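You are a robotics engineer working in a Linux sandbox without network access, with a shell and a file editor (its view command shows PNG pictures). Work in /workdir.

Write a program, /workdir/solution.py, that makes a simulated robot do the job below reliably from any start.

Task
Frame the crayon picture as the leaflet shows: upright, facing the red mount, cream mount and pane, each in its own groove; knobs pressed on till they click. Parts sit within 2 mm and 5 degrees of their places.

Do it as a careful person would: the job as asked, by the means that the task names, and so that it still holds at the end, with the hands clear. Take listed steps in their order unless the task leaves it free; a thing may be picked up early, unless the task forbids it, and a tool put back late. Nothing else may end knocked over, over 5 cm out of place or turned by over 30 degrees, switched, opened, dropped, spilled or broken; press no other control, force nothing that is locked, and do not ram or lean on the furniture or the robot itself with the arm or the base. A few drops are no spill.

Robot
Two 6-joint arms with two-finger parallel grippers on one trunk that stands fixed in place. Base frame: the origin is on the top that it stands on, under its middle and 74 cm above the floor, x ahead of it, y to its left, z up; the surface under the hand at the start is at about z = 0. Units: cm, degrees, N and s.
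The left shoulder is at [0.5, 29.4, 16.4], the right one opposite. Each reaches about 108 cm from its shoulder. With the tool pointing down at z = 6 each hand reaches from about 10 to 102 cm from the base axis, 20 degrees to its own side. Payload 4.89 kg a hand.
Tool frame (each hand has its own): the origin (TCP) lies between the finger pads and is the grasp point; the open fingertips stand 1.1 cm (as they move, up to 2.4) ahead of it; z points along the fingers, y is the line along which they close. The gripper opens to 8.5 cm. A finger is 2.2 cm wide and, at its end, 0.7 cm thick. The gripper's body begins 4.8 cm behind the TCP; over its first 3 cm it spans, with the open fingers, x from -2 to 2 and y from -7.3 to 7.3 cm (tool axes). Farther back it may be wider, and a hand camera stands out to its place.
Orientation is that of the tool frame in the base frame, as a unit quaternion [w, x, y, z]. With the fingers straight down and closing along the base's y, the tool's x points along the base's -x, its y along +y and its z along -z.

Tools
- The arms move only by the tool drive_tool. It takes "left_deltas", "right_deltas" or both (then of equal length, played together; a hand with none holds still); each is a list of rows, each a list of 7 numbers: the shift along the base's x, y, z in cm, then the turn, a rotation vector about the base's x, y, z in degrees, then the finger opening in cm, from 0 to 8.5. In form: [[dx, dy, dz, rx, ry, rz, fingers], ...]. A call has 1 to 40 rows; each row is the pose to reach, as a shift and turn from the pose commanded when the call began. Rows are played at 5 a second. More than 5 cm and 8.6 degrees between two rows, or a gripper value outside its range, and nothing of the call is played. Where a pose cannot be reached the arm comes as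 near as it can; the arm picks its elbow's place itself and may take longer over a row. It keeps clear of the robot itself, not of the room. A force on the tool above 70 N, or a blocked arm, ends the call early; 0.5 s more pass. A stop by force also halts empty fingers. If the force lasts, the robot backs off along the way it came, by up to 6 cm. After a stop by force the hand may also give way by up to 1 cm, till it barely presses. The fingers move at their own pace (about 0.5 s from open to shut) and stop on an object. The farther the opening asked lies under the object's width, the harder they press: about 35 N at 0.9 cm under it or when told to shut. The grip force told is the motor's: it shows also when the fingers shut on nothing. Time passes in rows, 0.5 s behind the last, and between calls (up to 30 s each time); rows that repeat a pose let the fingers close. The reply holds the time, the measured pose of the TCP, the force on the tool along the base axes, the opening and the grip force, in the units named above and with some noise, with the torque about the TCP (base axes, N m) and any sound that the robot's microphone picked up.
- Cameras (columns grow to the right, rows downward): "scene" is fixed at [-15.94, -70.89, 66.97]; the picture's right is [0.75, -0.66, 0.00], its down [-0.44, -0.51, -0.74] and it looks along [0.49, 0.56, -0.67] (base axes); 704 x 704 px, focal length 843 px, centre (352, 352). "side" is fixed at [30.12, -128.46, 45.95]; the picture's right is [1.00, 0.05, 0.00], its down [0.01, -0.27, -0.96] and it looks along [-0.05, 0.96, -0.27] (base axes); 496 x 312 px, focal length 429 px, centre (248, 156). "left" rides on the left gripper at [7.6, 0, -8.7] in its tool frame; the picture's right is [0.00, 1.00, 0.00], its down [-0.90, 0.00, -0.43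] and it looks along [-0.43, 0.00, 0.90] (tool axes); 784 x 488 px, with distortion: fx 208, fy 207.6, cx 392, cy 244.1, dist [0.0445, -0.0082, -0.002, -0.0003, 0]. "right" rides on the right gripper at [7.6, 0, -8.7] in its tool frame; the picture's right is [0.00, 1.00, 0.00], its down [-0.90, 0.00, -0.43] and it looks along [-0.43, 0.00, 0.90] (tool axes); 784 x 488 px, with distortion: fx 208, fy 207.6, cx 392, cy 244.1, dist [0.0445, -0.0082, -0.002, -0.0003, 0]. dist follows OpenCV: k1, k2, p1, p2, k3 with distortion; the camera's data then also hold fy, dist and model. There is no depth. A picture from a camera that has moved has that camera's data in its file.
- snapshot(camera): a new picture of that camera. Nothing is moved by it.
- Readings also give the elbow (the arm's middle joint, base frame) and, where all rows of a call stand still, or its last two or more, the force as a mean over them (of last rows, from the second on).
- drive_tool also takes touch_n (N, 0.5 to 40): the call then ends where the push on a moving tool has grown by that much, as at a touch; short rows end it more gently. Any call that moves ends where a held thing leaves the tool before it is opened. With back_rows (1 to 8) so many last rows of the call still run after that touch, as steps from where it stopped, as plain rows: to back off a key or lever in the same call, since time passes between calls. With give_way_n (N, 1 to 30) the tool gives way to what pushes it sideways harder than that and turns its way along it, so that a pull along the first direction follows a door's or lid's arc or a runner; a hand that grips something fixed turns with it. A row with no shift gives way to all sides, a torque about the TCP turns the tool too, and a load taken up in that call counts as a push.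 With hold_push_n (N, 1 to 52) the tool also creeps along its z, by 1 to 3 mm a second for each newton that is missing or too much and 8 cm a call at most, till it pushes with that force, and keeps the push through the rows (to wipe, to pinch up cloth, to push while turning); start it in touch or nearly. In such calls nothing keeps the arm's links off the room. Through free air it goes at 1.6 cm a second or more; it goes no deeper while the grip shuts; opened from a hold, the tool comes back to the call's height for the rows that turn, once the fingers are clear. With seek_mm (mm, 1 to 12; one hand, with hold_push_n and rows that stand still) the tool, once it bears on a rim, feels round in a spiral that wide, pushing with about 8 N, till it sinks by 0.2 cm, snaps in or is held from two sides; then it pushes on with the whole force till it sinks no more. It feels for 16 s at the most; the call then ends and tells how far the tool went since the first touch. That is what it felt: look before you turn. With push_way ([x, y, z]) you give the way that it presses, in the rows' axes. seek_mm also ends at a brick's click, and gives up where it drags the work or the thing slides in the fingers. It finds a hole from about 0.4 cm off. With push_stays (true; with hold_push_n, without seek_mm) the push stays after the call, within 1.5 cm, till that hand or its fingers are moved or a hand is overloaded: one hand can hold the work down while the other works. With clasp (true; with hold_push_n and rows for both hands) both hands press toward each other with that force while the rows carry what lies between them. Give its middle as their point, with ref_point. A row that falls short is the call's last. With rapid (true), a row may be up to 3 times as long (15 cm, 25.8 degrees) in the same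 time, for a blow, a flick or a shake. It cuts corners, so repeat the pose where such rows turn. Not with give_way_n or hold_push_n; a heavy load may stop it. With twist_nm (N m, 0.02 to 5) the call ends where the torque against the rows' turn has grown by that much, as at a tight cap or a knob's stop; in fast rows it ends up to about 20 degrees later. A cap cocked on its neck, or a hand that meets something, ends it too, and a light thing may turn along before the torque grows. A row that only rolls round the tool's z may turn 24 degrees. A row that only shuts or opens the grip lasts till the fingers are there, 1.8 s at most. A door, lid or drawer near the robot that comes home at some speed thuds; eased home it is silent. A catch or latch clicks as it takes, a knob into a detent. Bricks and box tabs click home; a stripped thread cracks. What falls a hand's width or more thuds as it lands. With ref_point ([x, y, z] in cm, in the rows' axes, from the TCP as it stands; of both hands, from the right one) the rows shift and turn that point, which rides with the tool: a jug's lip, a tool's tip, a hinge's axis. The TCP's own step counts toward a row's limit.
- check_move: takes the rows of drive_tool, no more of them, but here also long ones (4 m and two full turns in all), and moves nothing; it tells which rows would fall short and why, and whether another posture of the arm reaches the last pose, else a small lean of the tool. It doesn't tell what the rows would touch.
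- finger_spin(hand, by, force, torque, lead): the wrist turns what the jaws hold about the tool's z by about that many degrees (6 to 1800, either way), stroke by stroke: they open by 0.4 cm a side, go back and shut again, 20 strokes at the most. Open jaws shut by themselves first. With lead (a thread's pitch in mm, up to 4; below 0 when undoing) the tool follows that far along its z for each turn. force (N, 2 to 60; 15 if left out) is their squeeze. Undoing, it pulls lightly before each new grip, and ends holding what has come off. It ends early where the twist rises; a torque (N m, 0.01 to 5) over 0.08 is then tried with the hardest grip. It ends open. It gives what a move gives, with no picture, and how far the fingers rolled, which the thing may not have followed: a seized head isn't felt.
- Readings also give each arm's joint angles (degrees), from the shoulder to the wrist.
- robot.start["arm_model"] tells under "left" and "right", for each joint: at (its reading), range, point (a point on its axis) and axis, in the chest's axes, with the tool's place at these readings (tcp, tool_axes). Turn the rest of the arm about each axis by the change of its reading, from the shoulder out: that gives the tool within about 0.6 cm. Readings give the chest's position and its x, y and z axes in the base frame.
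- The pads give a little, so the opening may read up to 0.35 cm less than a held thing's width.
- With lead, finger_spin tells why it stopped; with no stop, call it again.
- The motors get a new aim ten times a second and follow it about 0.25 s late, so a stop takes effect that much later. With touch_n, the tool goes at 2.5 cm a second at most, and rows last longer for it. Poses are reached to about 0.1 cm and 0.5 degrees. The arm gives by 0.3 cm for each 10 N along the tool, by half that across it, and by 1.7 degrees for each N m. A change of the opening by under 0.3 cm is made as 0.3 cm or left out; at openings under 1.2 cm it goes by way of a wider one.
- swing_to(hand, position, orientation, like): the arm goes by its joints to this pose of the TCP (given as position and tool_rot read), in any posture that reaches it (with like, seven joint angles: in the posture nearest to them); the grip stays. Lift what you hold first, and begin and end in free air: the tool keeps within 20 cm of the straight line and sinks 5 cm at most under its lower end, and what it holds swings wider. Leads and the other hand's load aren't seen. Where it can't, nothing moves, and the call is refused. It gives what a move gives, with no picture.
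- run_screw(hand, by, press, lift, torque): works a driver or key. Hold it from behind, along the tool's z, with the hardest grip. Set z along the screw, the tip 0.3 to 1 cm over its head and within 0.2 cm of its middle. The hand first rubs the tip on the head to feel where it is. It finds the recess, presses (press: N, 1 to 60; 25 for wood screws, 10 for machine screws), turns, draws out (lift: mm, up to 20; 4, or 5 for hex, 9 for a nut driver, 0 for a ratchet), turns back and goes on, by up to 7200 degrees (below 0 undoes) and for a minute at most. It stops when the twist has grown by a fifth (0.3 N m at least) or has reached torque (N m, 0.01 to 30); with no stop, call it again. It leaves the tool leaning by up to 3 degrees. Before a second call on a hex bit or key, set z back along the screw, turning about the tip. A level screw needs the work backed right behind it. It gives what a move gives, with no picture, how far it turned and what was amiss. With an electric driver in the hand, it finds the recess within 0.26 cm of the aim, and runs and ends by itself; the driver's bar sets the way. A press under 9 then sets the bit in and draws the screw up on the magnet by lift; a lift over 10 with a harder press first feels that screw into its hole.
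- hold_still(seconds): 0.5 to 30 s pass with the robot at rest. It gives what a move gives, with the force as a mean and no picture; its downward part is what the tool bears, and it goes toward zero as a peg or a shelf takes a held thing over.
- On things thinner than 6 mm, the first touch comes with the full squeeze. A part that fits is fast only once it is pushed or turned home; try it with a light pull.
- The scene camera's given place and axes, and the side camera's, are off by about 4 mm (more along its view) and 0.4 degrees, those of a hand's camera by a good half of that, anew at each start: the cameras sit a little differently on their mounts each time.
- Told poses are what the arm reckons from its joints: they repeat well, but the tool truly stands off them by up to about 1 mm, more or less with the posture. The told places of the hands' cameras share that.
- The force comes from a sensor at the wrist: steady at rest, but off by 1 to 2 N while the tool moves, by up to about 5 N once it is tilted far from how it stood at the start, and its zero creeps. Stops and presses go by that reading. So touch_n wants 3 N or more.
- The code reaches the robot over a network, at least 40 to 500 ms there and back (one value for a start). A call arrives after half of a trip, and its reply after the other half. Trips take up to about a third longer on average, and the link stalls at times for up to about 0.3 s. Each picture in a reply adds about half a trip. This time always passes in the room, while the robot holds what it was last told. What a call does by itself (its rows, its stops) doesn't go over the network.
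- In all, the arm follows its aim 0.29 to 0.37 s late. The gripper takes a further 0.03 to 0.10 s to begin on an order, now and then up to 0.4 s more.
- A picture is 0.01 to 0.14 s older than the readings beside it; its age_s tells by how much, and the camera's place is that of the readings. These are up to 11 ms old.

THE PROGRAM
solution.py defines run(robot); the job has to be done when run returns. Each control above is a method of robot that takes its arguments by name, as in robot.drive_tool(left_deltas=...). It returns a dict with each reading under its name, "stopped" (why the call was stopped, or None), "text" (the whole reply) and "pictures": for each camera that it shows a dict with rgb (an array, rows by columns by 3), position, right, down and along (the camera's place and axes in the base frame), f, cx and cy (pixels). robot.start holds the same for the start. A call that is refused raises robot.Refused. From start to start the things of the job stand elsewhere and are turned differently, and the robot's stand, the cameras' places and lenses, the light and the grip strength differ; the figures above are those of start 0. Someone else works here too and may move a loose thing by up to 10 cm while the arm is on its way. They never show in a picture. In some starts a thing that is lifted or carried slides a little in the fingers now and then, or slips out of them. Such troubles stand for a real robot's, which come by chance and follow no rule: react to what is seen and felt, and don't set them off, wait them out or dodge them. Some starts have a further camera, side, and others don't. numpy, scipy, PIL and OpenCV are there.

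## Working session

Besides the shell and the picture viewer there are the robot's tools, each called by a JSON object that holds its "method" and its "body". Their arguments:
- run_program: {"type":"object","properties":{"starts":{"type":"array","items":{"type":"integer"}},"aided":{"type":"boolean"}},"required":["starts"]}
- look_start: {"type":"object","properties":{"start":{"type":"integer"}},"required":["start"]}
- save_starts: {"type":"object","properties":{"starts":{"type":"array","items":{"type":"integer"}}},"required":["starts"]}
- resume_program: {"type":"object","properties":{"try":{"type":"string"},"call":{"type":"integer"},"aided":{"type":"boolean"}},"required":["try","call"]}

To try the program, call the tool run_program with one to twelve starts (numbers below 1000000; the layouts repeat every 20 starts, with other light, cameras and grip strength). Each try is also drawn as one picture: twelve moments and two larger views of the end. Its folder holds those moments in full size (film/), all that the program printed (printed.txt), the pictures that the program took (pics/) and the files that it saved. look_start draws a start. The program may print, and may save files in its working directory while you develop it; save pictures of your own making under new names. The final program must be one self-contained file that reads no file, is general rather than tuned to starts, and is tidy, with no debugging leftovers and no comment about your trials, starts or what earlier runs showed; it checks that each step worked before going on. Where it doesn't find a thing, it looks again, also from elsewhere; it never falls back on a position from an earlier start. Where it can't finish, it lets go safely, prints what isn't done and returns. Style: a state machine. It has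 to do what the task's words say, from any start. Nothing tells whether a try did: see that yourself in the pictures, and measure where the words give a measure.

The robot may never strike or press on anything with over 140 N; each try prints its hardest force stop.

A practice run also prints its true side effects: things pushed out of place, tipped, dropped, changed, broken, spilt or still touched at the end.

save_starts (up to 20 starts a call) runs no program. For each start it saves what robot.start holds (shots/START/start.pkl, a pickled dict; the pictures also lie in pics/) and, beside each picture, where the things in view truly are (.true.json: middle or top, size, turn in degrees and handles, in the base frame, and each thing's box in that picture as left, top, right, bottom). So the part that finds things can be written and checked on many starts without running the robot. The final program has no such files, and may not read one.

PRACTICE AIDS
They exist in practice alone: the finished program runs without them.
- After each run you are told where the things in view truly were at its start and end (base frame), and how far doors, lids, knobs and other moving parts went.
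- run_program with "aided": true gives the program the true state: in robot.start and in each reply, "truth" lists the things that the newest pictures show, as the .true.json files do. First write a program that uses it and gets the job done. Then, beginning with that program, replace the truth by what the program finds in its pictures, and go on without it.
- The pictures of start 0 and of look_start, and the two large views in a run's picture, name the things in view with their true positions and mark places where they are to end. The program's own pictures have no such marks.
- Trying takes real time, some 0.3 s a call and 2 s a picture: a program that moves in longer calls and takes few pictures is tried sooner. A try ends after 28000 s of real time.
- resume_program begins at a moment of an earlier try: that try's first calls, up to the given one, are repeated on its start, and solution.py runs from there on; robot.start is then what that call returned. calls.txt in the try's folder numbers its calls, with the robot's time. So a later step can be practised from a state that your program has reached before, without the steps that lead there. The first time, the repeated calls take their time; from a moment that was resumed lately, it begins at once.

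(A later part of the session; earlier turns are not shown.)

```bash
cd /workdir && ls && ls runs && wc -l src/*.py devsrc/*.py && cat src/a_base.py src/b_shapes.py
```

```text
build.py
dev.py
devsrc
lg.sh
mont.py
pics
runs
shots
solution.py
src
start0
t1.py
t2.py
t3.py
t4.py
tmp
002_start0
003_start20
004_start0
005_start13
006_start21
006_start24
006_start27
006_start29
006_start36
007_start21
008_start21
009_start21
010_start21
011_start21
012_start21
013_start21
014_start40
014_start42
014_start43
014_start45
   87 src/a_base.py
  155 src/b_shapes.py
  270 src/c_vision.py
  127 src/d_find.py
   87 src/e_arm.py
  241 src/f_rig.py
  168 src/g_scout.py
  305 src/h_job.py
   17 devsrc/collect.py
   72 devsrc/log.py
   22 devsrc/probe.py
 1551 total
import itertools
from dataclasses import dataclass
from enum import Enum

import cv2
import numpy as np
from scipy import ndimage
from scipy.spatial.transform import Rotation

HANDS = ("left", "right")
OTHER = {"left": "right", "right": "left"}


class Trouble(Exception):
    """A step did not work; the state machine decides what to try next."""


# --------------------------------------------------------------------------
# Rigid transforms (4 x 4, cm and degrees)
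# --------------------------------------------------------------------------

def rigid(position=(0, 0, 0), rotation=None):
    pose = np.eye(4)
    pose[:3, 3] = position
    if rotation is not None:
        pose[:3, :3] = rotation
    return pose


def shift(x=0.0, y=0.0, z=0.0):
    return rigid((x, y, z))


def turn(x=0.0, y=0.0, z=0.0):
    """A turn by the rotation vector (x, y, z)."""
    return rigid(rotation=cv2.Rodrigues(np.radians([x, y, z]))[0])


def nudge(step):
    """The transform of a six-vector: a shift, then a rotation vector."""
    return shift(*step[:3]) @ turn(*step[3:])


def rotvec(rotation):
    return Rotation.from_matrix(rotation).as_rotvec(degrees=True)


def gap(first, second):
    """The six-vector that leads from one pose to another, in the first one's axes."""
    between = inverse(first) @ second
    return np.r_[between[:3, 3], rotvec(between[:3, :3])]


def inverse(pose):
    return rigid(-pose[:3, :3].T @ pose[:3, 3], pose[:3, :3].T)


def carry(pose, points):
    return np.asarray(points, float) @ pose[:3, :3].T + pose[:3, 3]


def yaw_of(pose):
    return np.degrees(np.arctan2(pose[1, 0], pose[0, 0]))


def tilt_of(pose):
    return np.degrees(np.arccos(np.clip(pose[2, 2], -1, 1)))


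def wrap(angle):
    return (angle + 180) % 360 - 180


def flat(x, y, z, yaw):
    """An upright pose."""
    return shift(x, y, z) @ turn(z=yaw)


def hand_pose(position, yaw, lean=0.0):
    """Fingers down, the camera on the side opposite to yaw, the wrist leaning toward yaw."""
    return rigid(position) @ turn(z=yaw) @ turn(y=180 + lean)


def box(x, y, z):
    """A box as its lowest and its highest corner; a single number is a half width."""
    spans = [(-s, s) if np.isscalar(s) else sorted(s) for s in (x, y, z)]
    return np.array(spans, float).T


# --------------------------------------------------------------------------
# The kit's shapes
# --------------------------------------------------------------------------

class Shape:
    """What a thing looks like.

    lines: straight edges; details: edges on the +x face, which blur together when seen from aside;
    clouds: convex bodies, of which only the outline counts;
    solids: boxes that hide what lies behind; bulk: boxes to keep clear of;
    marks: pairs of a cue (a colour or an edge) and the points that show it.
    """

    def __init__(self, lines=(), clouds=(), solids=(), bulk=None, marks=(), details=()):
        self.lines, self.details = (np.array(part, float).reshape(-1, 2, 3) for part in (lines, details))
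        self.clouds, self.solids, self.marks = list(clouds), list(solids), list(marks)
        self.bulk = self.solids if bulk is None else bulk

    def edges(self, eye):
        """All edges as seen from eye."""
        result = [self.lines] + [self.details] * bool(eye[0] > 1 + 0.7 * abs(eye[1]))
        for cloud in self.clouds:
            ahead = cloud.mean(0) - eye
            across = np.linalg.svd(ahead[None])[2][1:]
            rays = cloud - eye
            image = 1e3 * (rays @ across.T) / np.maximum(rays @ ahead, 1e-3)[:, None] * np.linalg.norm(ahead)
            result.append(loop(cloud[cv2.convexHull(image.astype(np.float32), returnPoints=False)[:, 0]]))
        return np.concatenate(result)

    def spheres(self):
        """Spheres that fill the bulk."""
        result = []
        for low, high in self.bulk:
            radius = np.clip((high - low).min() / 2, 0.3, 1.2)
            inset = np.minimum(0.7 * radius, (high - low) / 2)
            counts = np.ceil((high - low - 2 * inset) / 2.2).astype(int) + 1
            points = grid(*[np.linspace(a, b, n) for a, b, n in zip(low + inset, high - inset, counts)])
            result.append(np.c_[points, np.full(len(points), radius)])
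        return np.vstack(result)


def grid(xs, ys, zs):
    return np.array(list(itertools.product(*map(np.atleast_1d, (xs, ys, zs)))), float)


def loop(corners):
    corners = np.array(corners, float)
    return np.stack([corners, np.roll(corners, -1, axis=0)], axis=1)


def ring(x, radius, z, count=14):
    angles = np.arange(count) * 2 * np.pi / count
    return np.c_[x + radius * np.cos(angles), radius * np.sin(angles), np.full(count, z)]


def lathe(x, profile):
    return np.vstack([ring(x, radius, z, 20) for radius, z in profile])


def rectangle(x, y, z, middle=0.0):
    return loop([(middle - x, -y, z), (middle + x, -y, z), (middle + x, y, z), (middle - x, y, z)])


def box_edges(x, y, height):
    bottom, top = rectangle(x, y, 0), rectangle(x, y, height)
    return np.concatenate([bottom, top, np.stack([bottom[:, 0], top[:, 0]], axis=1)])


def outline_marks(x, y, z):
    return [("edge x", grid((-x, x), np.linspace(-0.8, 0.8, 7) * y, z)),
            ("edge y", grid(np.linspace(-0.85, 0.85, 9) * x, (-y, y), z))]


BOARD_TOP, RACK_FLOOR = 1.8, 0.6
FOOT_TOP, SOCKET_X, SOCKET_DEPTH = 2.6, 9.0, 1.4
POST_TOP, PEG_TOP, PEG_X = 13.8, 16.4, -0.3
GROOVES, GROOVE_END = (-1.05, -0.35, 0.35, 1.05), 2.65
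SHEET_HALF, SHEET_TOP = 8.52, 12.08
RAIL_TOP, RAIL_HOLE_X = 1.4, 9.3
KNOB_TOP = 1.7


def board_shape():
    return Shape(box_edges(12.5, 15, BOARD_TOP), solids=[box(12.5, 15, (0, BOARD_TOP))],
                 marks=[("wood", grid((-11, -4, 3, 11), (-13.5, -12, -2, 12, 13.5), BOARD_TOP))]
                 + outline_marks(12.5, 15, BOARD_TOP))


def foot_shape():
    sockets = [rectangle(1.05, 1.85, FOOT_TOP, x) for x in (-SOCKET_X, SOCKET_X)]
    return Shape(np.concatenate([box_edges(12.5, 5.5, FOOT_TOP)[4:]] + sockets),
                 solids=[box(12.5, 5.5, (0, FOOT_TOP))],
                 marks=[("grey", grid(np.linspace(-11, 11, 7), (-4, 4), FOOT_TOP)),
                        ("edge x", grid((-10.05, -7.95, 7.95, 10.05), (-0.9, 0.9), FOOT_TOP))]
                 + outline_marks(12.5, 5.5, FOOT_TOP))


def post_shape():
    """Upright on its origin, the grooves facing +x."""
    body = np.delete(box_edges(1, 1.8, POST_TOP), 5, axis=0)
    grooves = [[(1, y + side, 2.5), (1, y + side, POST_TOP - 0.6)] for y in GROOVES for side in (-0.135, 0.135)]
    funnels = [[(0.25, -1.3, POST_TOP), (0.25, 1.3, POST_TOP)]]
    peg = lathe(PEG_X, [(0.4, POST_TOP), (0.4, PEG_TOP - 0.1), (0.3, PEG_TOP)])
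    solids = [box(1, 1.8, (0, POST_TOP)), box((PEG_X - 0.26, PEG_X + 0.26), 0.26, (POST_TOP, PEG_TOP - 0.1))]
    return Shape(np.concatenate([body, funnels]), [peg], solids, details=grooves,
                 marks=[("walnut", grid(0, (-1, 1), z)) for z in (2.5, 7.5, 13)])


def sheet_shape(window=None, clear=False):
    """Upright on its origin; the picture's drawing faces +y."""
    slab = box(SHEET_HALF, 0.09, (0, SHEET_TOP))
    lines, solids = (), [] if clear else [slab]
    if window:
        x, bar = SHEET_HALF - window[0], window[1]
        lines = loop([(-x, 0, bar), (x, 0, bar), (x, 0, SHEET_TOP - bar), (-x, 0, SHEET_TOP - bar)])
        solids = [box((s * (x + 0.1), s * SHEET_HALF), 0.09, (0, SHEET_TOP)) for s in (-1, 1)]
        solids += [box(SHEET_HALF, 0.09, z) for z in ((0, bar - 0.1), (SHEET_TOP - bar + 0.1, SHEET_TOP))]
    return Shape(lines, [grid(*slab.T)], solids, [slab])


def rail_shape():
    holes = [loop(ring(x, 0.46, RAIL_TOP, 10)) for x in (-RAIL_HOLE_X, RAIL_HOLE_X)]
    return Shape(np.concatenate([box_edges(10.6, 1.8, RAIL_TOP)] + holes), solids=[box(10.6, 1.8, (0, RAIL_TOP))],
                 marks=[("walnut", grid(np.linspace(-8, 8, 9), (-0.9, 0.9), RAIL_TOP))]
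                 + outline_marks(10.6, 1.8, RAIL_TOP))


def knob_shape():
    body = lathe(0, [(1.02, 0), (1.09, 0.3), (1.09, 1.1), (0.89, 1.55), (0.5, KNOB_TOP)])
    return Shape(clouds=[body], solids=[box(0.7, 0.7, (0.1, 1.4))], bulk=[box(1.1, 1.1, (0, KNOB_TOP))],
                 marks=[("brass", ring(0, 0.7, 0.9, 10)), ("not brass", ring(0, 2.2, 0.9, 10))])


def leaflet_shape():
    """The front edge along y through the origin, the page leaning back toward +x."""
    page = np.array([(0, -21, 0.1), (0, 21, 0.1), (14, 21, 26.5), (14, -21, 26.5)])
    steps = [box((x, 20), 21.3, (0, (x + 2) * 26.5 / 14)) for x in np.arange(0, 14, 2.0)]
    margin = np.array([(0.53 * z, y, z) for z in (1.5, 6) for y in (-20.2, -1, 20.2)])
    return Shape(loop(page), bulk=steps,
                 marks=[("white", margin), ("grey", grid(-1.2, (-15, -5, 5, 15), 0)),
                        ("not white", grid(1.5, (-23, 23), 1.5)), ("edge x", grid(0, np.linspace(-19, 19, 9), 0))])


SHAPES = {"foot": foot_shape(), "board": board_shape(), "leaflet": leaflet_shape(), "post": post_shape(),
          "picture": sheet_shape(), "red mount": sheet_shape((2.05, 1.52)), "cream mount": sheet_shape((1.45, 0.92)),
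          "pane": sheet_shape(clear=True), "rail": rail_shape(), "knob": knob_shape()}
SHEETS = ("picture", "red mount", "cream mount", "pane")
ORDER = ("post", "post") + SHEETS + ("rail", "knob", "knob")

# The places that the two boards have for their parts.
CRADLES = (("post", flat(-1, 6, RACK_FLOOR, 0)), ("post", flat(6.5, 6, RACK_FLOOR, 0)), ("rail", flat(-8, 0, 2.6, 90)),
           ("knob", flat(-1, -6, BOARD_TOP, 0)), ("knob", flat(6.5, -6, BOARD_TOP, 0)))
SLOTS = tuple(shift(0, y, RACK_FLOOR) for y in (-10.5, -4.3, 1.9, 8.1))
```

```bash
cd /workdir && cat src/c_vision.py src/d_find.py
```

```text
# --------------------------------------------------------------------------
# Pictures, and fitting shapes to their edges
# --------------------------------------------------------------------------

CAMERA_MOUNT = shift(7.6, 0, -8.75) @ turn(y=-25.5) @ turn(z=90)
PROFILE_STEP = 0.5
UNIT_STEPS = [nudge(1e-3 * row) for row in np.eye(6)]


def fingertip(opening):
    """How far the fingertips stand ahead of the TCP."""
    return 5.715 * np.sqrt(1 - (opening / 11.43 - 0.103) ** 2) - 3.285


def gripper_boxes(opening):
    """What the gripper hides, in the tool frame."""
    half, tip = opening / 2, fingertip(opening)
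    boxes = [box(3.9, 4.5, (-16, -6.8)), box(2.0, 4.5, (-8, -4.8))]
    for side in (-1, 1):
        boxes += [box(1.15, (side * half, side * (half + 0.8)), (tip - 4, tip + 0.03)),
                  box(1.15, (side * (half + 0.7), side * (half + 1.6)), (tip - 4, tip - 0.3)),
                  box(2.0, (side * half, side * (half + 3.4)), (-8, tip - 3.5)),
                  box(2.0, (side * half, side * 7.4), (-8, tip - 5.5))]
    return boxes


class Unknown:
    """A pose that pictures can correct; sigma tells how far it may be from its guess."""

    def __init__(self, pose, sigma=(0,) * 6):
        self.pose, self.pivot = pose, np.eye(4)
        self.expect(sigma)

    def expect(self, sigma):
        self.guess, self.sigma = self.pose.copy(), np.array(sigma, float)

    def stepped(self, step):
        return self.pose @ self.pivot @ step @ inverse(self.pivot)

    def strayed(self):
        return gap(self.guess @ self.pivot, self.pose @ self.pivot)


class Thing(Unknown):
    """A shape whose pose is given in the room, on its parent thing, or in a hand's tool frame."""

    def __init__(self, name, pose, parent=None):
        super().__init__(pose)
        self.name, self.shape, self.parent = name, SHAPES[name], parent

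    def world(self, tools=None):
        if self.parent in HANDS:
            return tools[self.parent] @ self.pose
        return self.pose if self.parent is None else self.parent.world() @ self.pose


class View:
    """One picture of a hand camera, with both hands as they stood."""

    def __init__(self, picture, hand, tools, openings, mount):
        self.hand, self.tools, self.openings, self.mount = hand, tools, openings, mount
        self.offset = Unknown(np.eye(4))
        self.focal = np.array([picture["f"], picture.get("fy", picture["f"])])
        self.centre = np.array([picture["cx"], picture["cy"]]) - 0.5
        self.dist = picture.get("dist", np.zeros(5))
        self.rgb = np.asarray(picture["rgb"], np.float32)
        smooth = cv2.GaussianBlur(self.rgb, (0, 0), 0.6)
        self.tone = 12 * np.sqrt(smooth + 20)
        grain = self.tone - cv2.GaussianBlur(self.tone, (0, 0), 1.5)
        self.faint = 0.5 + 1.2 * float(np.median(np.abs(grain)))
        self.colours = None

    def tool(self, hand):
        return self.tools[hand] @ self.offset.pose if hand == self.hand else self.tools[hand]

    def camera(self):
        return self.tool(self.hand) @ self.mount.pose

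    def seen(self, thing):
        """The thing's pose in the camera's axes."""
        return inverse(self.camera()) @ thing.world({hand: self.tool(hand) for hand in HANDS})

    def pixels(self, points):
        """Pixels of points given in the camera's axes; far outside for what is out of view."""
        depth = np.maximum(points[..., 2], 1e-6)
        x, y = points[..., 0] / depth, points[..., 1] / depth
        ahead = x * x + y * y < 4.5
        x, y = np.where(ahead, x, 0), np.where(ahead, y, 0)
        r2 = x * x + y * y
        k1, k2, p1, p2, k3 = self.dist
        radial = 1 + r2 * (k1 + r2 * (k2 + r2 * k3))
        u = x * radial + 2 * p1 * x * y + p2 * (r2 + 2 * x * x)
        v = y * radial + 2 * p2 * x * y + p1 * (r2 + 2 * y * y)
        return np.where(ahead[..., None], np.stack([u, v], -1) * self.focal + self.centre, -1e3)

    def inside(self, pixels, margin=4):
        size = np.array(self.rgb.shape[1::-1])
        return np.all((pixels > margin) & (pixels < size - 1 - margin), axis=-1)

    def hidden(self, points, things, own=None):
        """Which points (camera axes) lie behind a gripper or one of the things."""
        to_camera = inverse(self.camera())
        solids = [(to_camera @ self.tool(h), gripper_boxes(self.openings[h]), 0.05) for h in HANDS]
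        solids += [(self.seen(t), t.shape.solids, -0.03 if t is own else 0.04) for t in things]
        blocked = np.zeros(points.shape[:-1], bool)
        for pose, boxes, grow in solids:
            eye = inverse(pose)[:3, 3]
            rays = points @ pose[:3, :3]
            reciprocal = 1 / np.where(np.abs(rays) < 1e-9, 1e-9, rays)
            reach = 1 if grow < 0 else 1 - 0.3 / np.linalg.norm(rays, axis=-1)
            for low, high in boxes:
                a, b = (low - grow - eye) * reciprocal, (high + grow - eye) * reciprocal
                enter, leave = np.minimum(a, b).max(-1), np.maximum(a, b).min(-1)
                blocked |= (enter < leave) & (enter > 0) & (enter < reach)
        return blocked


def sample(image, pixels):
    """Bilinear values of an image at an array of pixels."""
    count = pixels[..., 0].size
    padded = np.zeros((-(-count // 1024) * 1024, 2), np.float32)
    padded[:count] = pixels.reshape(-1, 2)
    values = cv2.remap(image, padded.reshape(-1, 1024, 2), None, cv2.INTER_LINEAR,
                       borderMode=cv2.BORDER_REPLICATE)
    return values.reshape((-1,) + image.shape[2:])[:count].reshape(pixels.shape[:-1] + image.shape[2:])


class Trace:
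    """The visible edges of one thing in one view, and the contrast found across them."""

    def __init__(self, view, thing, things, reach):
        self.view, self.thing = view, thing
        pose = view.seen(thing)
        edges = thing.shape.edges(inverse(pose)[:3, 3])
        spans = np.linalg.norm(edges[:, 1] - edges[:, 0], axis=1)
        ranges = np.linalg.norm(carry(pose, edges.mean(1)), axis=1)
        counts = np.clip(np.round(spans / ranges * view.focal[0] / 7), 1, 30).astype(int)
        self.edge = np.repeat(np.arange(len(edges)), counts)
        along = np.concatenate([(np.arange(n) + 0.5) / n for n in counts])
        start, run = edges[self.edge, 0], (edges[:, 1] - edges[:, 0])[self.edge]
        points = start + run * along[:, None]
        half = 0.4 * run / counts[self.edge, None]
        ends = np.stack([carry(pose, points - half), carry(pose, points + half)])
        tips = view.pixels(ends)
        tangent = tips[1] - tips[0]
        length = np.linalg.norm(tangent, axis=1)
        keep = view.inside(tips).all(0) & (length > 1.0)
        keep &= ~view.hidden(ends, [thing] + [t for t in things if t is not thing], thing).any(0)
        self.points, self.edge, tangent = points[keep], self.edge[keep], tangent[keep]
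        self.normal = tangent[:, ::-1] * (1, -1) / length[keep, None]
        self.origin = self.project()
        self.weight = np.minimum(length[keep] / 5, 1) / self.crowding(length[keep]) ** 2
        self.offsets = np.arange(-reach, reach + 0.01, PROFILE_STEP)
        self.profile = self.contrast(tangent) if keep.any() else np.zeros((0, len(self.offsets)))

    def crowding(self, lengths):
        """For each sample, about how many edges run too close beside it to be told apart."""
        between = self.origin[None] - self.origin[:, None]
        across = np.abs(np.einsum("ijk,ik->ij", between, self.normal))
        beside = (np.linalg.norm(between, axis=-1) < np.hypot(across, 0.63 * lengths[None])) & (self.edge[None] != self.edge[:, None])
        return 1 + np.sum(beside * (np.abs(self.normal @ self.normal.T) > 0.9) * np.clip(3.2 - across, 0, 1), axis=1)

    def contrast(self, tangent):
        offsets = np.r_[self.offsets[0] - PROFILE_STEP, self.offsets, self.offsets[-1] + PROFILE_STEP]
        strip = (self.origin[:, None, None] + offsets[None, :, None, None] * self.normal[:, None, None]
                 + np.linspace(-0.5, 0.5, 5)[None, None, :, None] * tangent[:, None, None])
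        tones = sample(self.view.tone, strip).mean(2)
        return np.linalg.norm(tones[:, 2:] - tones[:, :-2], axis=-1) / np.sqrt(3)

    def project(self):
        return self.view.pixels(carry(self.view.seen(self.thing), self.points))

    def moved(self):
        """How far each sample has gone across its edge since the picture was read."""
        return np.sum((self.project() - self.origin) * self.normal, axis=1)

    def slopes(self, unknowns):
        """Pixels across each edge for a unit step in each of the unknowns' six ways."""
        base, result = self.moved(), np.zeros((len(self.points), 6 * len(unknowns)))
        for index, unknown in enumerate(unknowns):
            if unknown in (self.thing, self.thing.parent, self.view.offset, self.view.mount):
                pose = unknown.pose
                for way in np.flatnonzero(unknown.sigma):
                    unknown.pose = unknown.stepped(UNIT_STEPS[way])
                    result[:, 6 * index + way] = (self.moved() - base) * 1e3
                    unknown.pose = pose
        return result

    def peaks(self):
        """Places across each edge where the contrast peaks, and how clear each peak is."""
        left, middle, right = self.profile[:, :-2], self.profile[:, 1:-1], self.profile[:, 2:]
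        is_peak = (middle > left) & (middle >= right)
        bend = np.minimum(left - 2 * middle + right, -1e-6)
        places = self.offsets[1:-1] + PROFILE_STEP * np.clip(0.5 * (left - right) / bend, -1, 1)
        rival = 0.25 * ndimage.maximum_filter1d(middle, 13, axis=1)
        clear = middle ** 2 / (middle ** 2 + (1.5 * self.view.faint) ** 2 + rival ** 2)
        return places, np.where(is_peak, clear, 0)

    def match(self, width):
        """Each sample's distance to the best peak within about width pixels, and its worth."""
        places, clear = self.peaks()
        apart = places - self.moved()[:, None]
        worth = clear / (1 + (apart / width) ** 2) ** 2
        best = worth.argmax(1)[:, None]
        return np.take_along_axis(apart, best, 1)[:, 0], np.take_along_axis(worth, best, 1)[:, 0]

    def support(self):
        """The share of the visible edges that the picture shows where the shape has them."""
        if self.weight.sum() < 4:
            return 0.0
        return float(np.average(self.match(2.0)[1], weights=self.weight))


def search(thing, views, things, spread):
    """Move a thing to where its edges meet the most contrast, within spread (six half ranges)."""
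    ways = np.flatnonzero(spread)
    spread, kept = np.array(spread, float)[ways], thing.sigma
    thing.sigma = np.isin(np.arange(6), ways).astype(float)
    traces = [Trace(view, thing, things, 24) for view in views]
    slopes = np.vstack([t.slopes([thing])[:, ways] for t in traces])
    thing.sigma = kept
    if len(slopes) < 4:
        return
    weight = np.concatenate([t.weight for t in traces])
    ridges = np.vstack([np.pad(t.peaks()[1], ((0, 0), (1, 1))) for t in traces])
    rows, middle = np.arange(len(slopes)), ridges.shape[1] // 2
    chance = np.random.default_rng(0)
    starts = np.vstack([np.zeros(len(ways)), chance.uniform(-1, 1, (2500, len(ways)))])
    for blur, scatter in ((2.0, 0.2), (1.3, 0.07), (0.8, 0.025), (0.8, 0)):
        kernel = np.exp(-0.5 * (np.arange(-12, 13) * PROFILE_STEP / blur) ** 2)
        padded = np.pad(ridges, ((0, 0), (12, 12)))
        field = np.max([k * padded[:, i:i + ridges.shape[1]] for i, k in enumerate(kernel)], axis=0)
        columns = np.round((starts * spread) @ slopes.T / PROFILE_STEP).astype(int) + middle
        scores = field[rows, np.clip(columns, 0, 2 * middle)] @ weight / weight.sum()
        best = starts[np.argsort(0.01 * (starts ** 2).sum(1) - scores)[:25]]
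        starts = np.vstack([best, np.repeat(best, 50, 0) + chance.normal(0, scatter, (1250, len(ways)))])
    step = np.zeros(6)
    step[ways] = best[0] * spread
    thing.pose = thing.stepped(nudge(step))


def refine(fitted, views, things, widths=(2.0, 1.2, 0.8)):
    """Least-squares fit of all free poses to the edges; returns each fitted thing's support."""
    unknowns = list(fitted) + [v.offset for v in views] + list({id(v.mount): v.mount for v in views}.values())
    unknowns = [u for u in unknowns if u.sigma.any()]
    sigma = np.concatenate([u.sigma for u in unknowns] + [np.zeros(0)])
    free = sigma > 0
    for width in widths:
        traces = [Trace(view, thing, things, 6) for view in views for thing in fitted]
        traces = [t for t in traces if len(t.points)]
        if not traces or not free.any():
            break
        slopes = np.vstack([t.slopes(unknowns) for t in traces])[:, free]
        for _ in range(4):
            apart, worth = map(np.concatenate, zip(*[t.match(width) for t in traces]))
            weight = worth * np.concatenate([t.weight for t in traces]) / 0.7 ** 2
            off = np.concatenate([u.strayed() for u in unknowns])[free]
            normal = slopes.T @ (slopes * weight[:, None]) + np.diag(sigma[free] ** -2)
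            step = np.zeros(len(sigma))
            step[free] = np.linalg.solve(normal, slopes.T @ (weight * apart) - off / sigma[free] ** 2)
            for unknown, own_step in zip(unknowns, step.reshape(-1, 6)):
                unknown.pose = unknown.stepped(nudge(own_step))
    return [support(thing, [t for t in traces if t.thing is thing]) for thing in fitted]


def support(thing, traces):
    amounts = [t.weight.sum() for t in traces]
    return float(np.average([t.support() for t in traces], weights=amounts)) if sum(amounts) > 0 else 0.0


# --------------------------------------------------------------------------
# Finding things anywhere on the table
# --------------------------------------------------------------------------

CELL = 0.3
TABLE_X, TABLE_Y = np.arange(2, 70, CELL), np.arange(-78, 72, CELL)


def ramp(value, zero, one):
    return np.clip((value - zero) / (one - zero), 0, 1)


def colours(view):
    """How much each pixel has of each of the kit's colours, with the table taken as grey."""
    if view.colours is None:
        tones = np.log(cv2.GaussianBlur(view.rgb, (0, 0), 0.8) + 4)
        upper = tones[:len(tones) // 2:3, ::3].reshape(-1, 3)
        upper = upper[upper.mean(1) > np.log(50)]
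        vivid = np.ptp(upper, axis=1)
        tones = tones - np.median(upper[vivid <= np.percentile(vivid, 25)], axis=0)
        red, yellow, light = tones[..., 0] - tones[..., 1], tones[..., 1] - tones[..., 2], tones.mean(2)
        dull = np.maximum(np.abs(red), np.abs(yellow))
        found = {
            "wood": ramp(yellow, 0.1, 0.2) * ramp(red - 0.75 * yellow, 0.05, 0) * ramp(light, -0.6, -0.3),
            "walnut": ramp(red, 0.08, 0.18) * ramp(red - 0.68 * yellow, -0.03, 0.04) * ramp(red, 0.85, 0.7),
            "brass": ramp(yellow, 0.38, 0.55) * ramp(red - 0.45 * yellow, 0.06, -0.02) * ramp(light, -1.2, -0.8),
            "red": ramp(red, 0.5, 0.8),
            "grey": ramp(dull, 0.16, 0.08) * ramp(light, 0.4, 0.2),
            "white": ramp(dull, 0.22, 0.14) * ramp(light, 0.1, 0.35),
            "sky": ramp(red + yellow, -0.02, -0.12),
            "grass": ramp(red, 0, -0.1) * ramp(yellow, 0.15, 0.35),
        }
        found.update({"not " + name: 1 - found[name] for name in ("brass", "white")})
        view.colours = {name: value.astype(np.float32) for name, value in found.items()}
    return view.colours


def colour_share(colour, thing, points, views, things):
    """The mean of a colour over those of a thing's points that the views show, or None."""
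    values = []
    for view in views:
        seen = carry(view.seen(thing), points)
        pixels = view.pixels(seen)
        clear = view.inside(pixels) & ~view.hidden(seen, [t for t in things if t is not thing])
        values += list(sample(colours(view)[colour], pixels)[clear])
    return float(np.mean(values)) if values else None


def looks_right(thing, views, things):
    """How well the thing's colours are shown where it is thought to be, from 0 to 1."""
    shares = [colour_share(cue, thing, points, views, things)
              for cue, points in thing.shape.marks if not cue.startswith("edge")]
    return min((share for share in shares if share is not None), default=1.0)


class TopView:
    """Pictures laid out on level planes over the table, to slide shapes over."""

    def __init__(self, views):
        self.views, self.planes, self.maps = views, {}, {}

    def plane(self, height):
        if height not in self.planes:
            x, y = np.meshgrid(TABLE_X, TABLE_Y, indexing="ij")
            layers = []
            for view in self.views:
                points = carry(inverse(view.camera()), np.stack([x, y, np.full_like(x, height)], -1))
                pixels = view.pixels(points)
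                clear = np.kron(~view.hidden(points[::3, ::3], []), np.ones((3, 3), bool))[:len(x), :x.shape[1]]
                clear = ndimage.binary_erosion(clear & view.inside(pixels), iterations=2)
                layers.append((view, pixels, clear.astype(np.float32)))
            self.planes[height] = layers
        return self.planes[height]

    def fuse(self, height, layers):
        weights = [clear for _, _, clear in self.plane(height)]
        return (sum(w * layer for w, layer in zip(weights, layers)) + 0.003) / (sum(weights) + 0.01)

    def colour(self, name, height):
        if (name, height) not in self.maps:
            layers = [sample(colours(view)[name], pixels) for view, pixels, _ in self.plane(height)]
            self.maps[name, height] = self.fuse(height, layers)
        return self.maps[name, height]

    def edge(self, direction, height):
        """How clearly an edge runs across the direction (degrees) at or next to each cell."""
        if ("edge", height) not in self.maps:
            tensors = []
            for view, pixels, _ in self.plane(height):
                dx, dy = np.gradient(sample(view.tone, pixels) / view.faint, axis=(0, 1))
                tensors.append([cv2.blur(t.mean(2), (2, 2)) for t in (dx * dx - dy * dy, 2 * dx * dy)])
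            self.maps["edge", height] = tensors
        c, s = float(np.cos(np.radians(2 * direction))), float(np.sin(np.radians(2 * direction)))
        energies = [np.maximum(c * a + s * b, 0) for a, b in self.maps["edge", height]]
        return self.fuse(height, [cv2.dilate(e / (e + 6), np.ones((3, 3), np.uint8)) for e in energies])

    def candidates(self, shape, rest, yaws, count=4):
        """The likeliest poses of a shape that lies as rest says, turned by one of the yaws."""
        best = np.zeros((len(TABLE_X), len(TABLE_Y)), np.float32)
        best_yaw, border = np.zeros_like(best), 90
        for yaw in yaws:
            pose, score = turn(z=yaw) @ rest, 1.0
            for cue, points in shape.marks:
                points, total = carry(pose, points), 0.0
                for height in set(np.round(points[:, 2], 1)):
                    if cue.startswith("edge"):
                        axis = pose[:3, "xy".index(cue[-1])]
                        field = self.edge(np.degrees(np.arctan2(axis[1], axis[0])), height)
                    else:
                        field = self.colour(cue, height)
                    field = np.pad(field, border)
                    level = points[np.round(points[:, 2], 1) == height]
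                    for i, j in np.round(level[:, :2] / CELL).astype(int) + border:
                        total = total + field[i:i + best.shape[0], j:j + best.shape[1]]
                score = score * total / len(points)
            best_yaw[score > best] = yaw
            best = np.maximum(best, score)
        best = best ** (1 / len(shape.marks))
        result = []
        for _ in range(count):
            i, j = np.unravel_index(cv2.blur(best, (2, 2)).argmax(), best.shape)
            if best[i, j] > 0.25:
                result.append(flat(TABLE_X[i], TABLE_Y[j], 0, best_yaw[i, j]) @ rest)
            best[max(i - 9, 0):i + 10, max(j - 9, 0):j + 10] = 0
        return result
```

```bash
cd /workdir && cat src/e_arm.py src/f_rig.py
```

```text
# --------------------------------------------------------------------------
# The arms' bulk, to keep them off the room, each other and themselves
# --------------------------------------------------------------------------

UPPER_ARM, FOREARM, WRIST_OFFSET, WRIST_LINK, WRIST_TO_TCP = 42.5, 39.2, 13.4, 10.0, 24.2
UP = np.array([0.0, 0.0, 1.0])


def beads(start, end, radius, count):
    """Spheres (x, y, z, radius) strung from start to end."""
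    return np.c_[np.linspace(start, end, count), np.full(count, radius)]


def hand_spheres(opening):
    """The gripper and its camera in the tool frame, without the finger pads."""
    half, tip = opening / 2, fingertip(opening)
    spheres = [beads((0, 0, -8.6), (0, 0, -17), 4.4, 4), [(8.0, 0, -10.3, 3.0), (5.0, 0, -12.5, 2.0)]]
    for side in (-1, 1):
        spheres += [beads((0, side * (half + 1.1), tip - 4.6), (0, side * 5.0, -6.5), 2.0, 3)]
    return np.vstack(spheres)


def pad_spheres(opening):
    half, tip = opening / 2, fingertip(opening)
    return np.vstack([beads((x, side * (half + 0.5), tip - 0.5), (x, side * (half + 0.7), tip - 3), 0.55, 3)
                      for x in (-0.6, 0.6) for side in (-1, 1)])


def place_spheres(pose, spheres):
    return np.c_[carry(pose, spheres[:, :3]), spheres[:, 3]]


def sphere_gap(first, second):
    distance = np.linalg.norm(first[:, None, :3] - second[None, :, :3], axis=-1)
    return float((distance - first[:, None, 3] - second[None, :, 3]).min())


def box_gap(spheres, pose, boxes):
    boxes = np.array(boxes)
    local = carry(inverse(pose), spheres[:, :3])[:, None]
    beyond = np.maximum(boxes[None, :, 0] - local, local - boxes[None, :, 1])
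    distance = np.linalg.norm(np.maximum(beyond, 0), axis=-1) + np.minimum(beyond.max(-1), 0)
    return float((distance - spheres[:, None, 3]).min())


class Posture:
    """Where an arm's links are, elbow up, when its tool has a given pose."""

    def __init__(self, shoulder, tool, opening):
        side, axis = np.sign(shoulder[1]), tool[:3, 2]
        wrist = tool[:3, 3] - WRIST_TO_TCP * axis
        out = (wrist - shoulder)[:2]
        span = np.linalg.norm(out)
        heading = np.arctan2(out[1], out[0]) + side * np.arcsin(min(WRIST_OFFSET / span, 1))
        ahead = np.array([np.cos(heading), np.sin(heading), 0])
        inward = side * np.array([ahead[1], -ahead[0], 0])
        link = side * np.cross(inward, axis)
        square = np.linalg.norm(link)
        link /= max(square, 1e-6)
        knuckle = wrist - WRIST_LINK * link
        far, high = (knuckle - shoulder) @ ahead, knuckle[2] - shoulder[2]
        stretch = np.hypot(far, high)
        bend = (UPPER_ARM ** 2 + stretch ** 2 - FOREARM ** 2) / (2 * UPPER_ARM * stretch)
        rise = np.arctan2(high, far) + np.arccos(np.clip(bend, -1, 1))
        elbow = shoulder + UPPER_ARM * (np.cos(rise) * ahead + np.sin(rise) * UP)

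        self.heading = side * np.degrees(heading)
        self.roll = np.degrees(np.arctan2(link @ tool[:3, 1], -link @ tool[:3, 0]))
        self.reached = (span > WRIST_OFFSET + 3 and 16 < stretch < UPPER_ARM + FOREARM - 2
                        and square > 0.35 and abs(self.roll) < 172 and np.degrees(rise) < 175)
        self.root = np.vstack([beads(shoulder - 14 * UP, shoulder + 1 * UP, 6.8, 4),
                               beads(shoulder + 4 * inward, shoulder + 15.8 * inward, 6.2, 4),
                               beads(shoulder + 13.8 * inward, elbow + 13.8 * inward, 5.2, 12)])
        self.middle = np.vstack([beads(elbow + 2 * inward, elbow + 15 * inward, 6.0, 4),
                                 beads(elbow + 0.7 * inward, knuckle - 12.7 * inward, 4.3, 12),
                                 beads(knuckle - 14 * inward, knuckle, 4.3, 5)])
        self.end = np.vstack([beads(knuckle - link, wrist + link, 4.3, 4),
                              beads(wrist - 2 * axis, wrist + 6 * axis, 4.3, 3),
                              place_spheres(tool, hand_spheres(opening))])
        self.pads = place_spheres(tool, pad_spheres(opening))
        self.spheres = np.vstack([self.root, self.middle, self.end])

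    def own_gap(self):
        return min(sphere_gap(np.vstack([self.end, self.pads]), self.root),
                   sphere_gap(self.end[7:], self.middle[:16]))


# --------------------------------------------------------------------------
# Moving and looking
# --------------------------------------------------------------------------

ROOM_MARGIN, LOAD_MARGIN, OWN_MARGIN, ARM_MARGIN = 1.2, 0.5, 4.3, 4.0
FARTHEST_X = 68.0
DOWN = turn(y=180)
PARKING = ((46, 33, 40), (52, 38, 42), (54, 46, 44), (44, 52, 42), (40, 28, 46), (30, 62, 42))


def split_pose(pose):
    """A tool pose as x, y, z, the two parts of its swing from straight down, and its yaw."""
    axis = np.cross(-UP, pose[:3, 2])
    swing = axis[:2] / max(np.linalg.norm(axis), 1e-9) * np.degrees(np.arccos(np.clip(-pose[2, 2], -1, 1)))
    return np.r_[pose[:3, 3], swing, yaw_of(turn(*-swing) @ pose @ inverse(DOWN))]


def join_pose(values):
    return rigid(values[:3]) @ turn(*values[3:5]) @ turn(z=values[5]) @ DOWN


def strides(waypoints, shift_step, turn_step):
    """Tool poses along a chain of split poses, easing in and out of each leg."""
    poses = []
    for start, end in zip(waypoints, waypoints[1:]):
        size = max(np.linalg.norm((end - start)[:3]) / shift_step,
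                   (np.linalg.norm((end - start)[3:5]) + abs(end[5] - start[5])) / turn_step)
        if size > 1e-3:
            speeds = np.r_[0.5, np.ones(int(size)), 0.5]
            poses += [join_pose(start + (end - start) * t) for t in np.cumsum(speeds) / speeds.sum()]
    return poses


class Rig:
    """The robot with its latest readings, and what is known of the things around it."""

    def __init__(self, robot):
        self.robot, self.reading, self.things = robot, robot.start, []
        self.mounts = {hand: Unknown(CAMERA_MOUNT) for hand in HANDS}
        self.grips = {hand: min(self.opening(hand), 8.5) for hand in HANDS}
        self.shoulders = {hand: np.add(robot.start["arm_model"][hand]["point"][0], robot.start["chest position"])
                          for hand in HANDS}

    # Readings

    def tool(self, hand):
        w, x, y, z = self.reading[hand + "_tool_rot"]
        return rigid(self.reading[hand + "_position"], Rotation.from_quat([x, y, z, w]).as_matrix())

    def tools(self):
        return {hand: self.tool(hand) for hand in HANDS}

    def opening(self, hand):
        return self.reading[hand + "_grip_width"]

    def force(self, hand):
        return np.array(self.reading[hand + "_ft_force"])

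    def load(self, hand):
        return next((thing for thing in self.things if thing.parent == hand), None)

    def look(self, hand):
        picture = self.robot.snapshot(camera=hand)["pictures"][hand]
        axes = Rotation.from_matrix(np.c_[picture["right"], picture["down"], picture["along"]]).as_matrix()
        tools = self.tools()
        tools[hand][:3, :3] = axes @ CAMERA_MOUNT[:3, :3].T
        return View(picture, hand, tools, {h: self.opening(h) for h in HANDS}, self.mounts[hand])

    # Plain moves

    def rows(self, hand, poses, start):
        return [[float(v) for v in (*(pose[:3, 3] - start[:3, 3]), *rotvec(pose[:3, :3] @ start[:3, :3].T),
                                    self.grips[hand])] for pose in poses]

    def drive(self, hand, poses, grip=None, **options):
        """Play the poses; returns why the robot stopped early, or None."""
        if grip is not None:
            self.grips[hand] = grip
        poses, start = list(poses) + [poses[-1]], self.tool(hand)
        while poses:
            turned = [np.linalg.norm(gap(start, pose)[3:]) > 160 for pose in poses[:40]]
            count = turned.index(True) if any(turned) else len(turned)
            self.reading = self.robot.drive_tool(**{hand + "_deltas": self.rows(hand, poses[:count], start)}, **options)
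            if self.reading["stopped"]:
                return self.reading["stopped"]
            poses, start = poses[count:], poses[count - 1]
        return None

    def straight(self, hand, goal, step=1.5, **options):
        """Go in a straight line, step cm a row."""
        start, end = split_pose(self.tool(hand)), split_pose(goal)
        end[5] = start[5] + wrap(end[5] - start[5])
        return self.drive(hand, strides([start, end], step, 4) or [goal], **options)

    def settle(self, hand, goal, point=(0, 0, 0)):
        """Take out the little by which a move misses its goal, at a point given in the tool frame."""
        for _ in range(6):
            tool = self.tool(hand)
            miss = carry(goal, point) - carry(tool, point)
            if np.abs(gap(tool, goal)[3:]).max() > 0.5:
                self.straight(hand, goal)
            elif np.abs(miss * (1, 1, 0.4)).max() > 0.05:
                self.drive(hand, [shift(*0.7 * miss) @ tool])
            else:
                break

    def lower(self, hand, depth, step, force):
        """Go straight down, step cm a row; True if a touch of that force ended the move."""
        count = int(np.ceil(max(depth, 0.01) / step))
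        poses = [shift(z=-depth * (row + 1) / count) @ self.tool(hand) for row in range(count)]
        return self.drive(hand, poses, touch_n=force) is not None

    def lift(self, hand, height, step=1.0, **options):
        return self.straight(hand, shift(z=height) @ self.tool(hand), step, **options)

    def set_grip(self, hand, opening):
        self.drive(hand, [self.tool(hand)] * 3, opening)

    # Moves that keep clear of things

    def posture(self, hand, tool=None, opening=None):
        return Posture(self.shoulders[hand], self.tool(hand) if tool is None else tool,
                       self.opening(hand) if opening is None else opening)

    def others(self, hand):
        """Spheres over the other arm and what it holds."""
        other, load = OTHER[hand], self.load(OTHER[hand])
        posture = self.posture(other)
        held = [place_spheres(load.world(self.tools()), load.shape.spheres())] if load else []
        return np.vstack([posture.spheres, posture.pads] + held)

    def clearance(self, hand, tool, opening, others, load=None, working_on=None):
        """The room to spare (cm) with the tool at a pose; load is spheres in the tool frame.

        With working_on, that thing and the finger pads are left out: they are meant to touch.
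        """
        posture = self.posture(hand, tool, opening)
        if not posture.reached:
            return -99.0
        body = posture.spheres if working_on else np.vstack([posture.spheres, posture.pads])
        spare = [posture.own_gap() - OWN_MARGIN, FARTHEST_X - (body[:, 0] + body[:, 3]).max()]
        moving = body[4:] + (0, 0, 0, ROOM_MARGIN)
        if load is not None:
            load = place_spheres(tool, load)
            spare.append(sphere_gap(load, posture.root) - 2.0)
            moving, body = np.vstack([moving, load + (0, 0, 0, LOAD_MARGIN)]), np.vstack([body, load])
        if others is not None:
            spare.append(sphere_gap(body, others) - ARM_MARGIN)
        spare.append((moving[:, 2] - moving[:, 3]).min())
        spare += [box_gap(moving, thing.world(), thing.shape.bulk) for thing in self.things
                  if thing is not working_on and thing.parent not in HANDS]
        return min(spare)

    def route(self, hand, goal, opening=None):
        """A chain of split poses that leads the hand clear of everything to goal, or None."""
        opening = max(self.opening(hand), opening or 0)
        others, thing = self.others(hand), self.load(hand)
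        load = place_spheres(thing.pose, thing.shape.spheres()) if thing else None
        start, end = split_pose(self.tool(hand)), split_pose(goal)
        first, last = self.posture(hand), self.posture(hand, goal)
        side = np.sign(self.shoulders[hand][1])
        sweep = side * (last.heading - first.heading) - (last.roll - first.roll)
        end[5] = start[5] + sweep + wrap(end[5] - start[5] - sweep)

        def spare(pose):
            return self.clearance(hand, pose, opening, others, load)

        if spare(goal) < -0.6:
            return None
        least = min(0.0, spare(goal), max(spare(self.tool(hand)), -4.0)) - 0.1
        chance = np.random.default_rng(1)
        chains = [[start, end]]
        heights = [max(start[2], end[2]) + rise for rise in (0, 4, 8, 13, 19, 26)]
        for height in heights:
            chains.append([start, np.r_[start[:2], height, start[3:]], np.r_[end[:2], height, end[3:]], end])
        for index in range(40):
            _, up, over, _ = chains[1 + index % len(heights)]
            via = (up + over) / 2 + chance.normal(0, 1, 6) * (10, 10, 3, 8, 8, 20)
            chains.append([start, up, via, over, end] if index % 3 else [start, via, end])
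        for chain in chains:
            poses = strides(chain, 1.5, 6)
            order = np.argsort(np.arange(len(poses)) % 5, kind="stable")
            if all(spare(poses[i]) >= least for i in order):
                return chain
        return None

    def travel(self, hand, goal, grip=None):
        """Go to a pose through free air; False if there is no clear way."""
        chain = self.route(hand, goal, grip)
        if chain is None:
            return False
        pace = (2.5, 6.0) if self.load(hand) else (4.0, 8.0)
        stopped = self.drive(hand, strides(chain, *pace) or [goal], grip)
        off = gap(self.tool(hand), goal)
        if stopped or np.linalg.norm(off[:3]) > 0.6 or np.linalg.norm(off[3:]) > 2:
            raise Trouble(f"the {hand} arm did not arrive ({stopped or 'it fell short'})")
        return True

    def travel_to_any(self, hand, goals, grip=None):
        return any(self.travel(hand, goal, grip) for goal in goals)

    def park(self, hand, keep_off=()):
        """Take a hand out of the way, and off the other arm's postures that are to come."""
        side = np.sign(self.shoulders[hand][1])
        others = np.vstack([self.others(hand)] + [posture.spheres for posture in keep_off])
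        poses = [hand_pose((x, side * y, z), 0) for x, y, z in PARKING]
        poses = [pose for pose in poses if self.clearance(hand, pose, 8.5, None) > 0]
        poses.sort(key=lambda pose: -min(sphere_gap(self.posture(hand, pose).spheres, others), 9))
        if not self.travel_to_any(hand, poses):
            raise Trouble(f"the {hand} arm has no clear way aside")

    def vantages(self, hand, points, facings, distance, keep_off=None):
        """Clear poses, best first, whose camera sees all the points from about one of the facings."""
        chance, count, centre = np.random.default_rng(2), 12000, np.mean(points, axis=0)
        facings = np.array(facings, float) / np.linalg.norm(facings, axis=1, keepdims=True)
        wanted = facings[chance.integers(len(facings), size=count)]
        ways = wanted + chance.normal(0, 1, (count, 3)) * chance.uniform(0.05, 0.5, (count, 1))
        ways /= np.linalg.norm(ways, axis=1, keepdims=True)
        ranges = distance * chance.uniform(0.9, 1.5, count)
        swings = chance.normal(0, 1, (count, 3)) * (1, 1, 0) * chance.uniform(0, 30, (count, 1))
        yaws = chance.uniform(-180, 180, (count, 1)) * UP
        axes = (Rotation.from_rotvec(swings, degrees=True) * Rotation.from_rotvec(yaws, degrees=True)).as_matrix()
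        axes = axes @ DOWN[:3, :3]
        eyes = centre + ways * ranges[:, None]
        seen = (np.array(points)[None] - eyes[:, None]) @ (axes @ CAMERA_MOUNT[:3, :3])
        across, down = (seen[..., i] / np.maximum(seen[..., 2], 1e-6) for i in (0, 1))
        fits = np.all((np.abs(across) < 1.2) & (down > -0.95) & (down < 0.08), axis=1)
        cost = (np.degrees(np.arccos(np.clip(np.sum(ways * wanted, 1), -1, 1))) + 40 * ranges / distance
                + 0.3 * np.linalg.norm(swings, axis=1) + 10 * np.abs(across).max(1))
        others = self.others(hand) if keep_off is None else keep_off
        order = np.flatnonzero(fits)[np.argsort(cost[fits])]
        found = 0
        for index in order[:1500]:
            pose = rigid(eyes[index] - axes[index] @ CAMERA_MOUNT[:3, 3], axes[index])
            if abs(self.posture(hand, pose).roll) < 150 and self.clearance(hand, pose, self.opening(hand), others) > 1.5:
                yield pose
                found += 1
                if found == 8:
                    return
```

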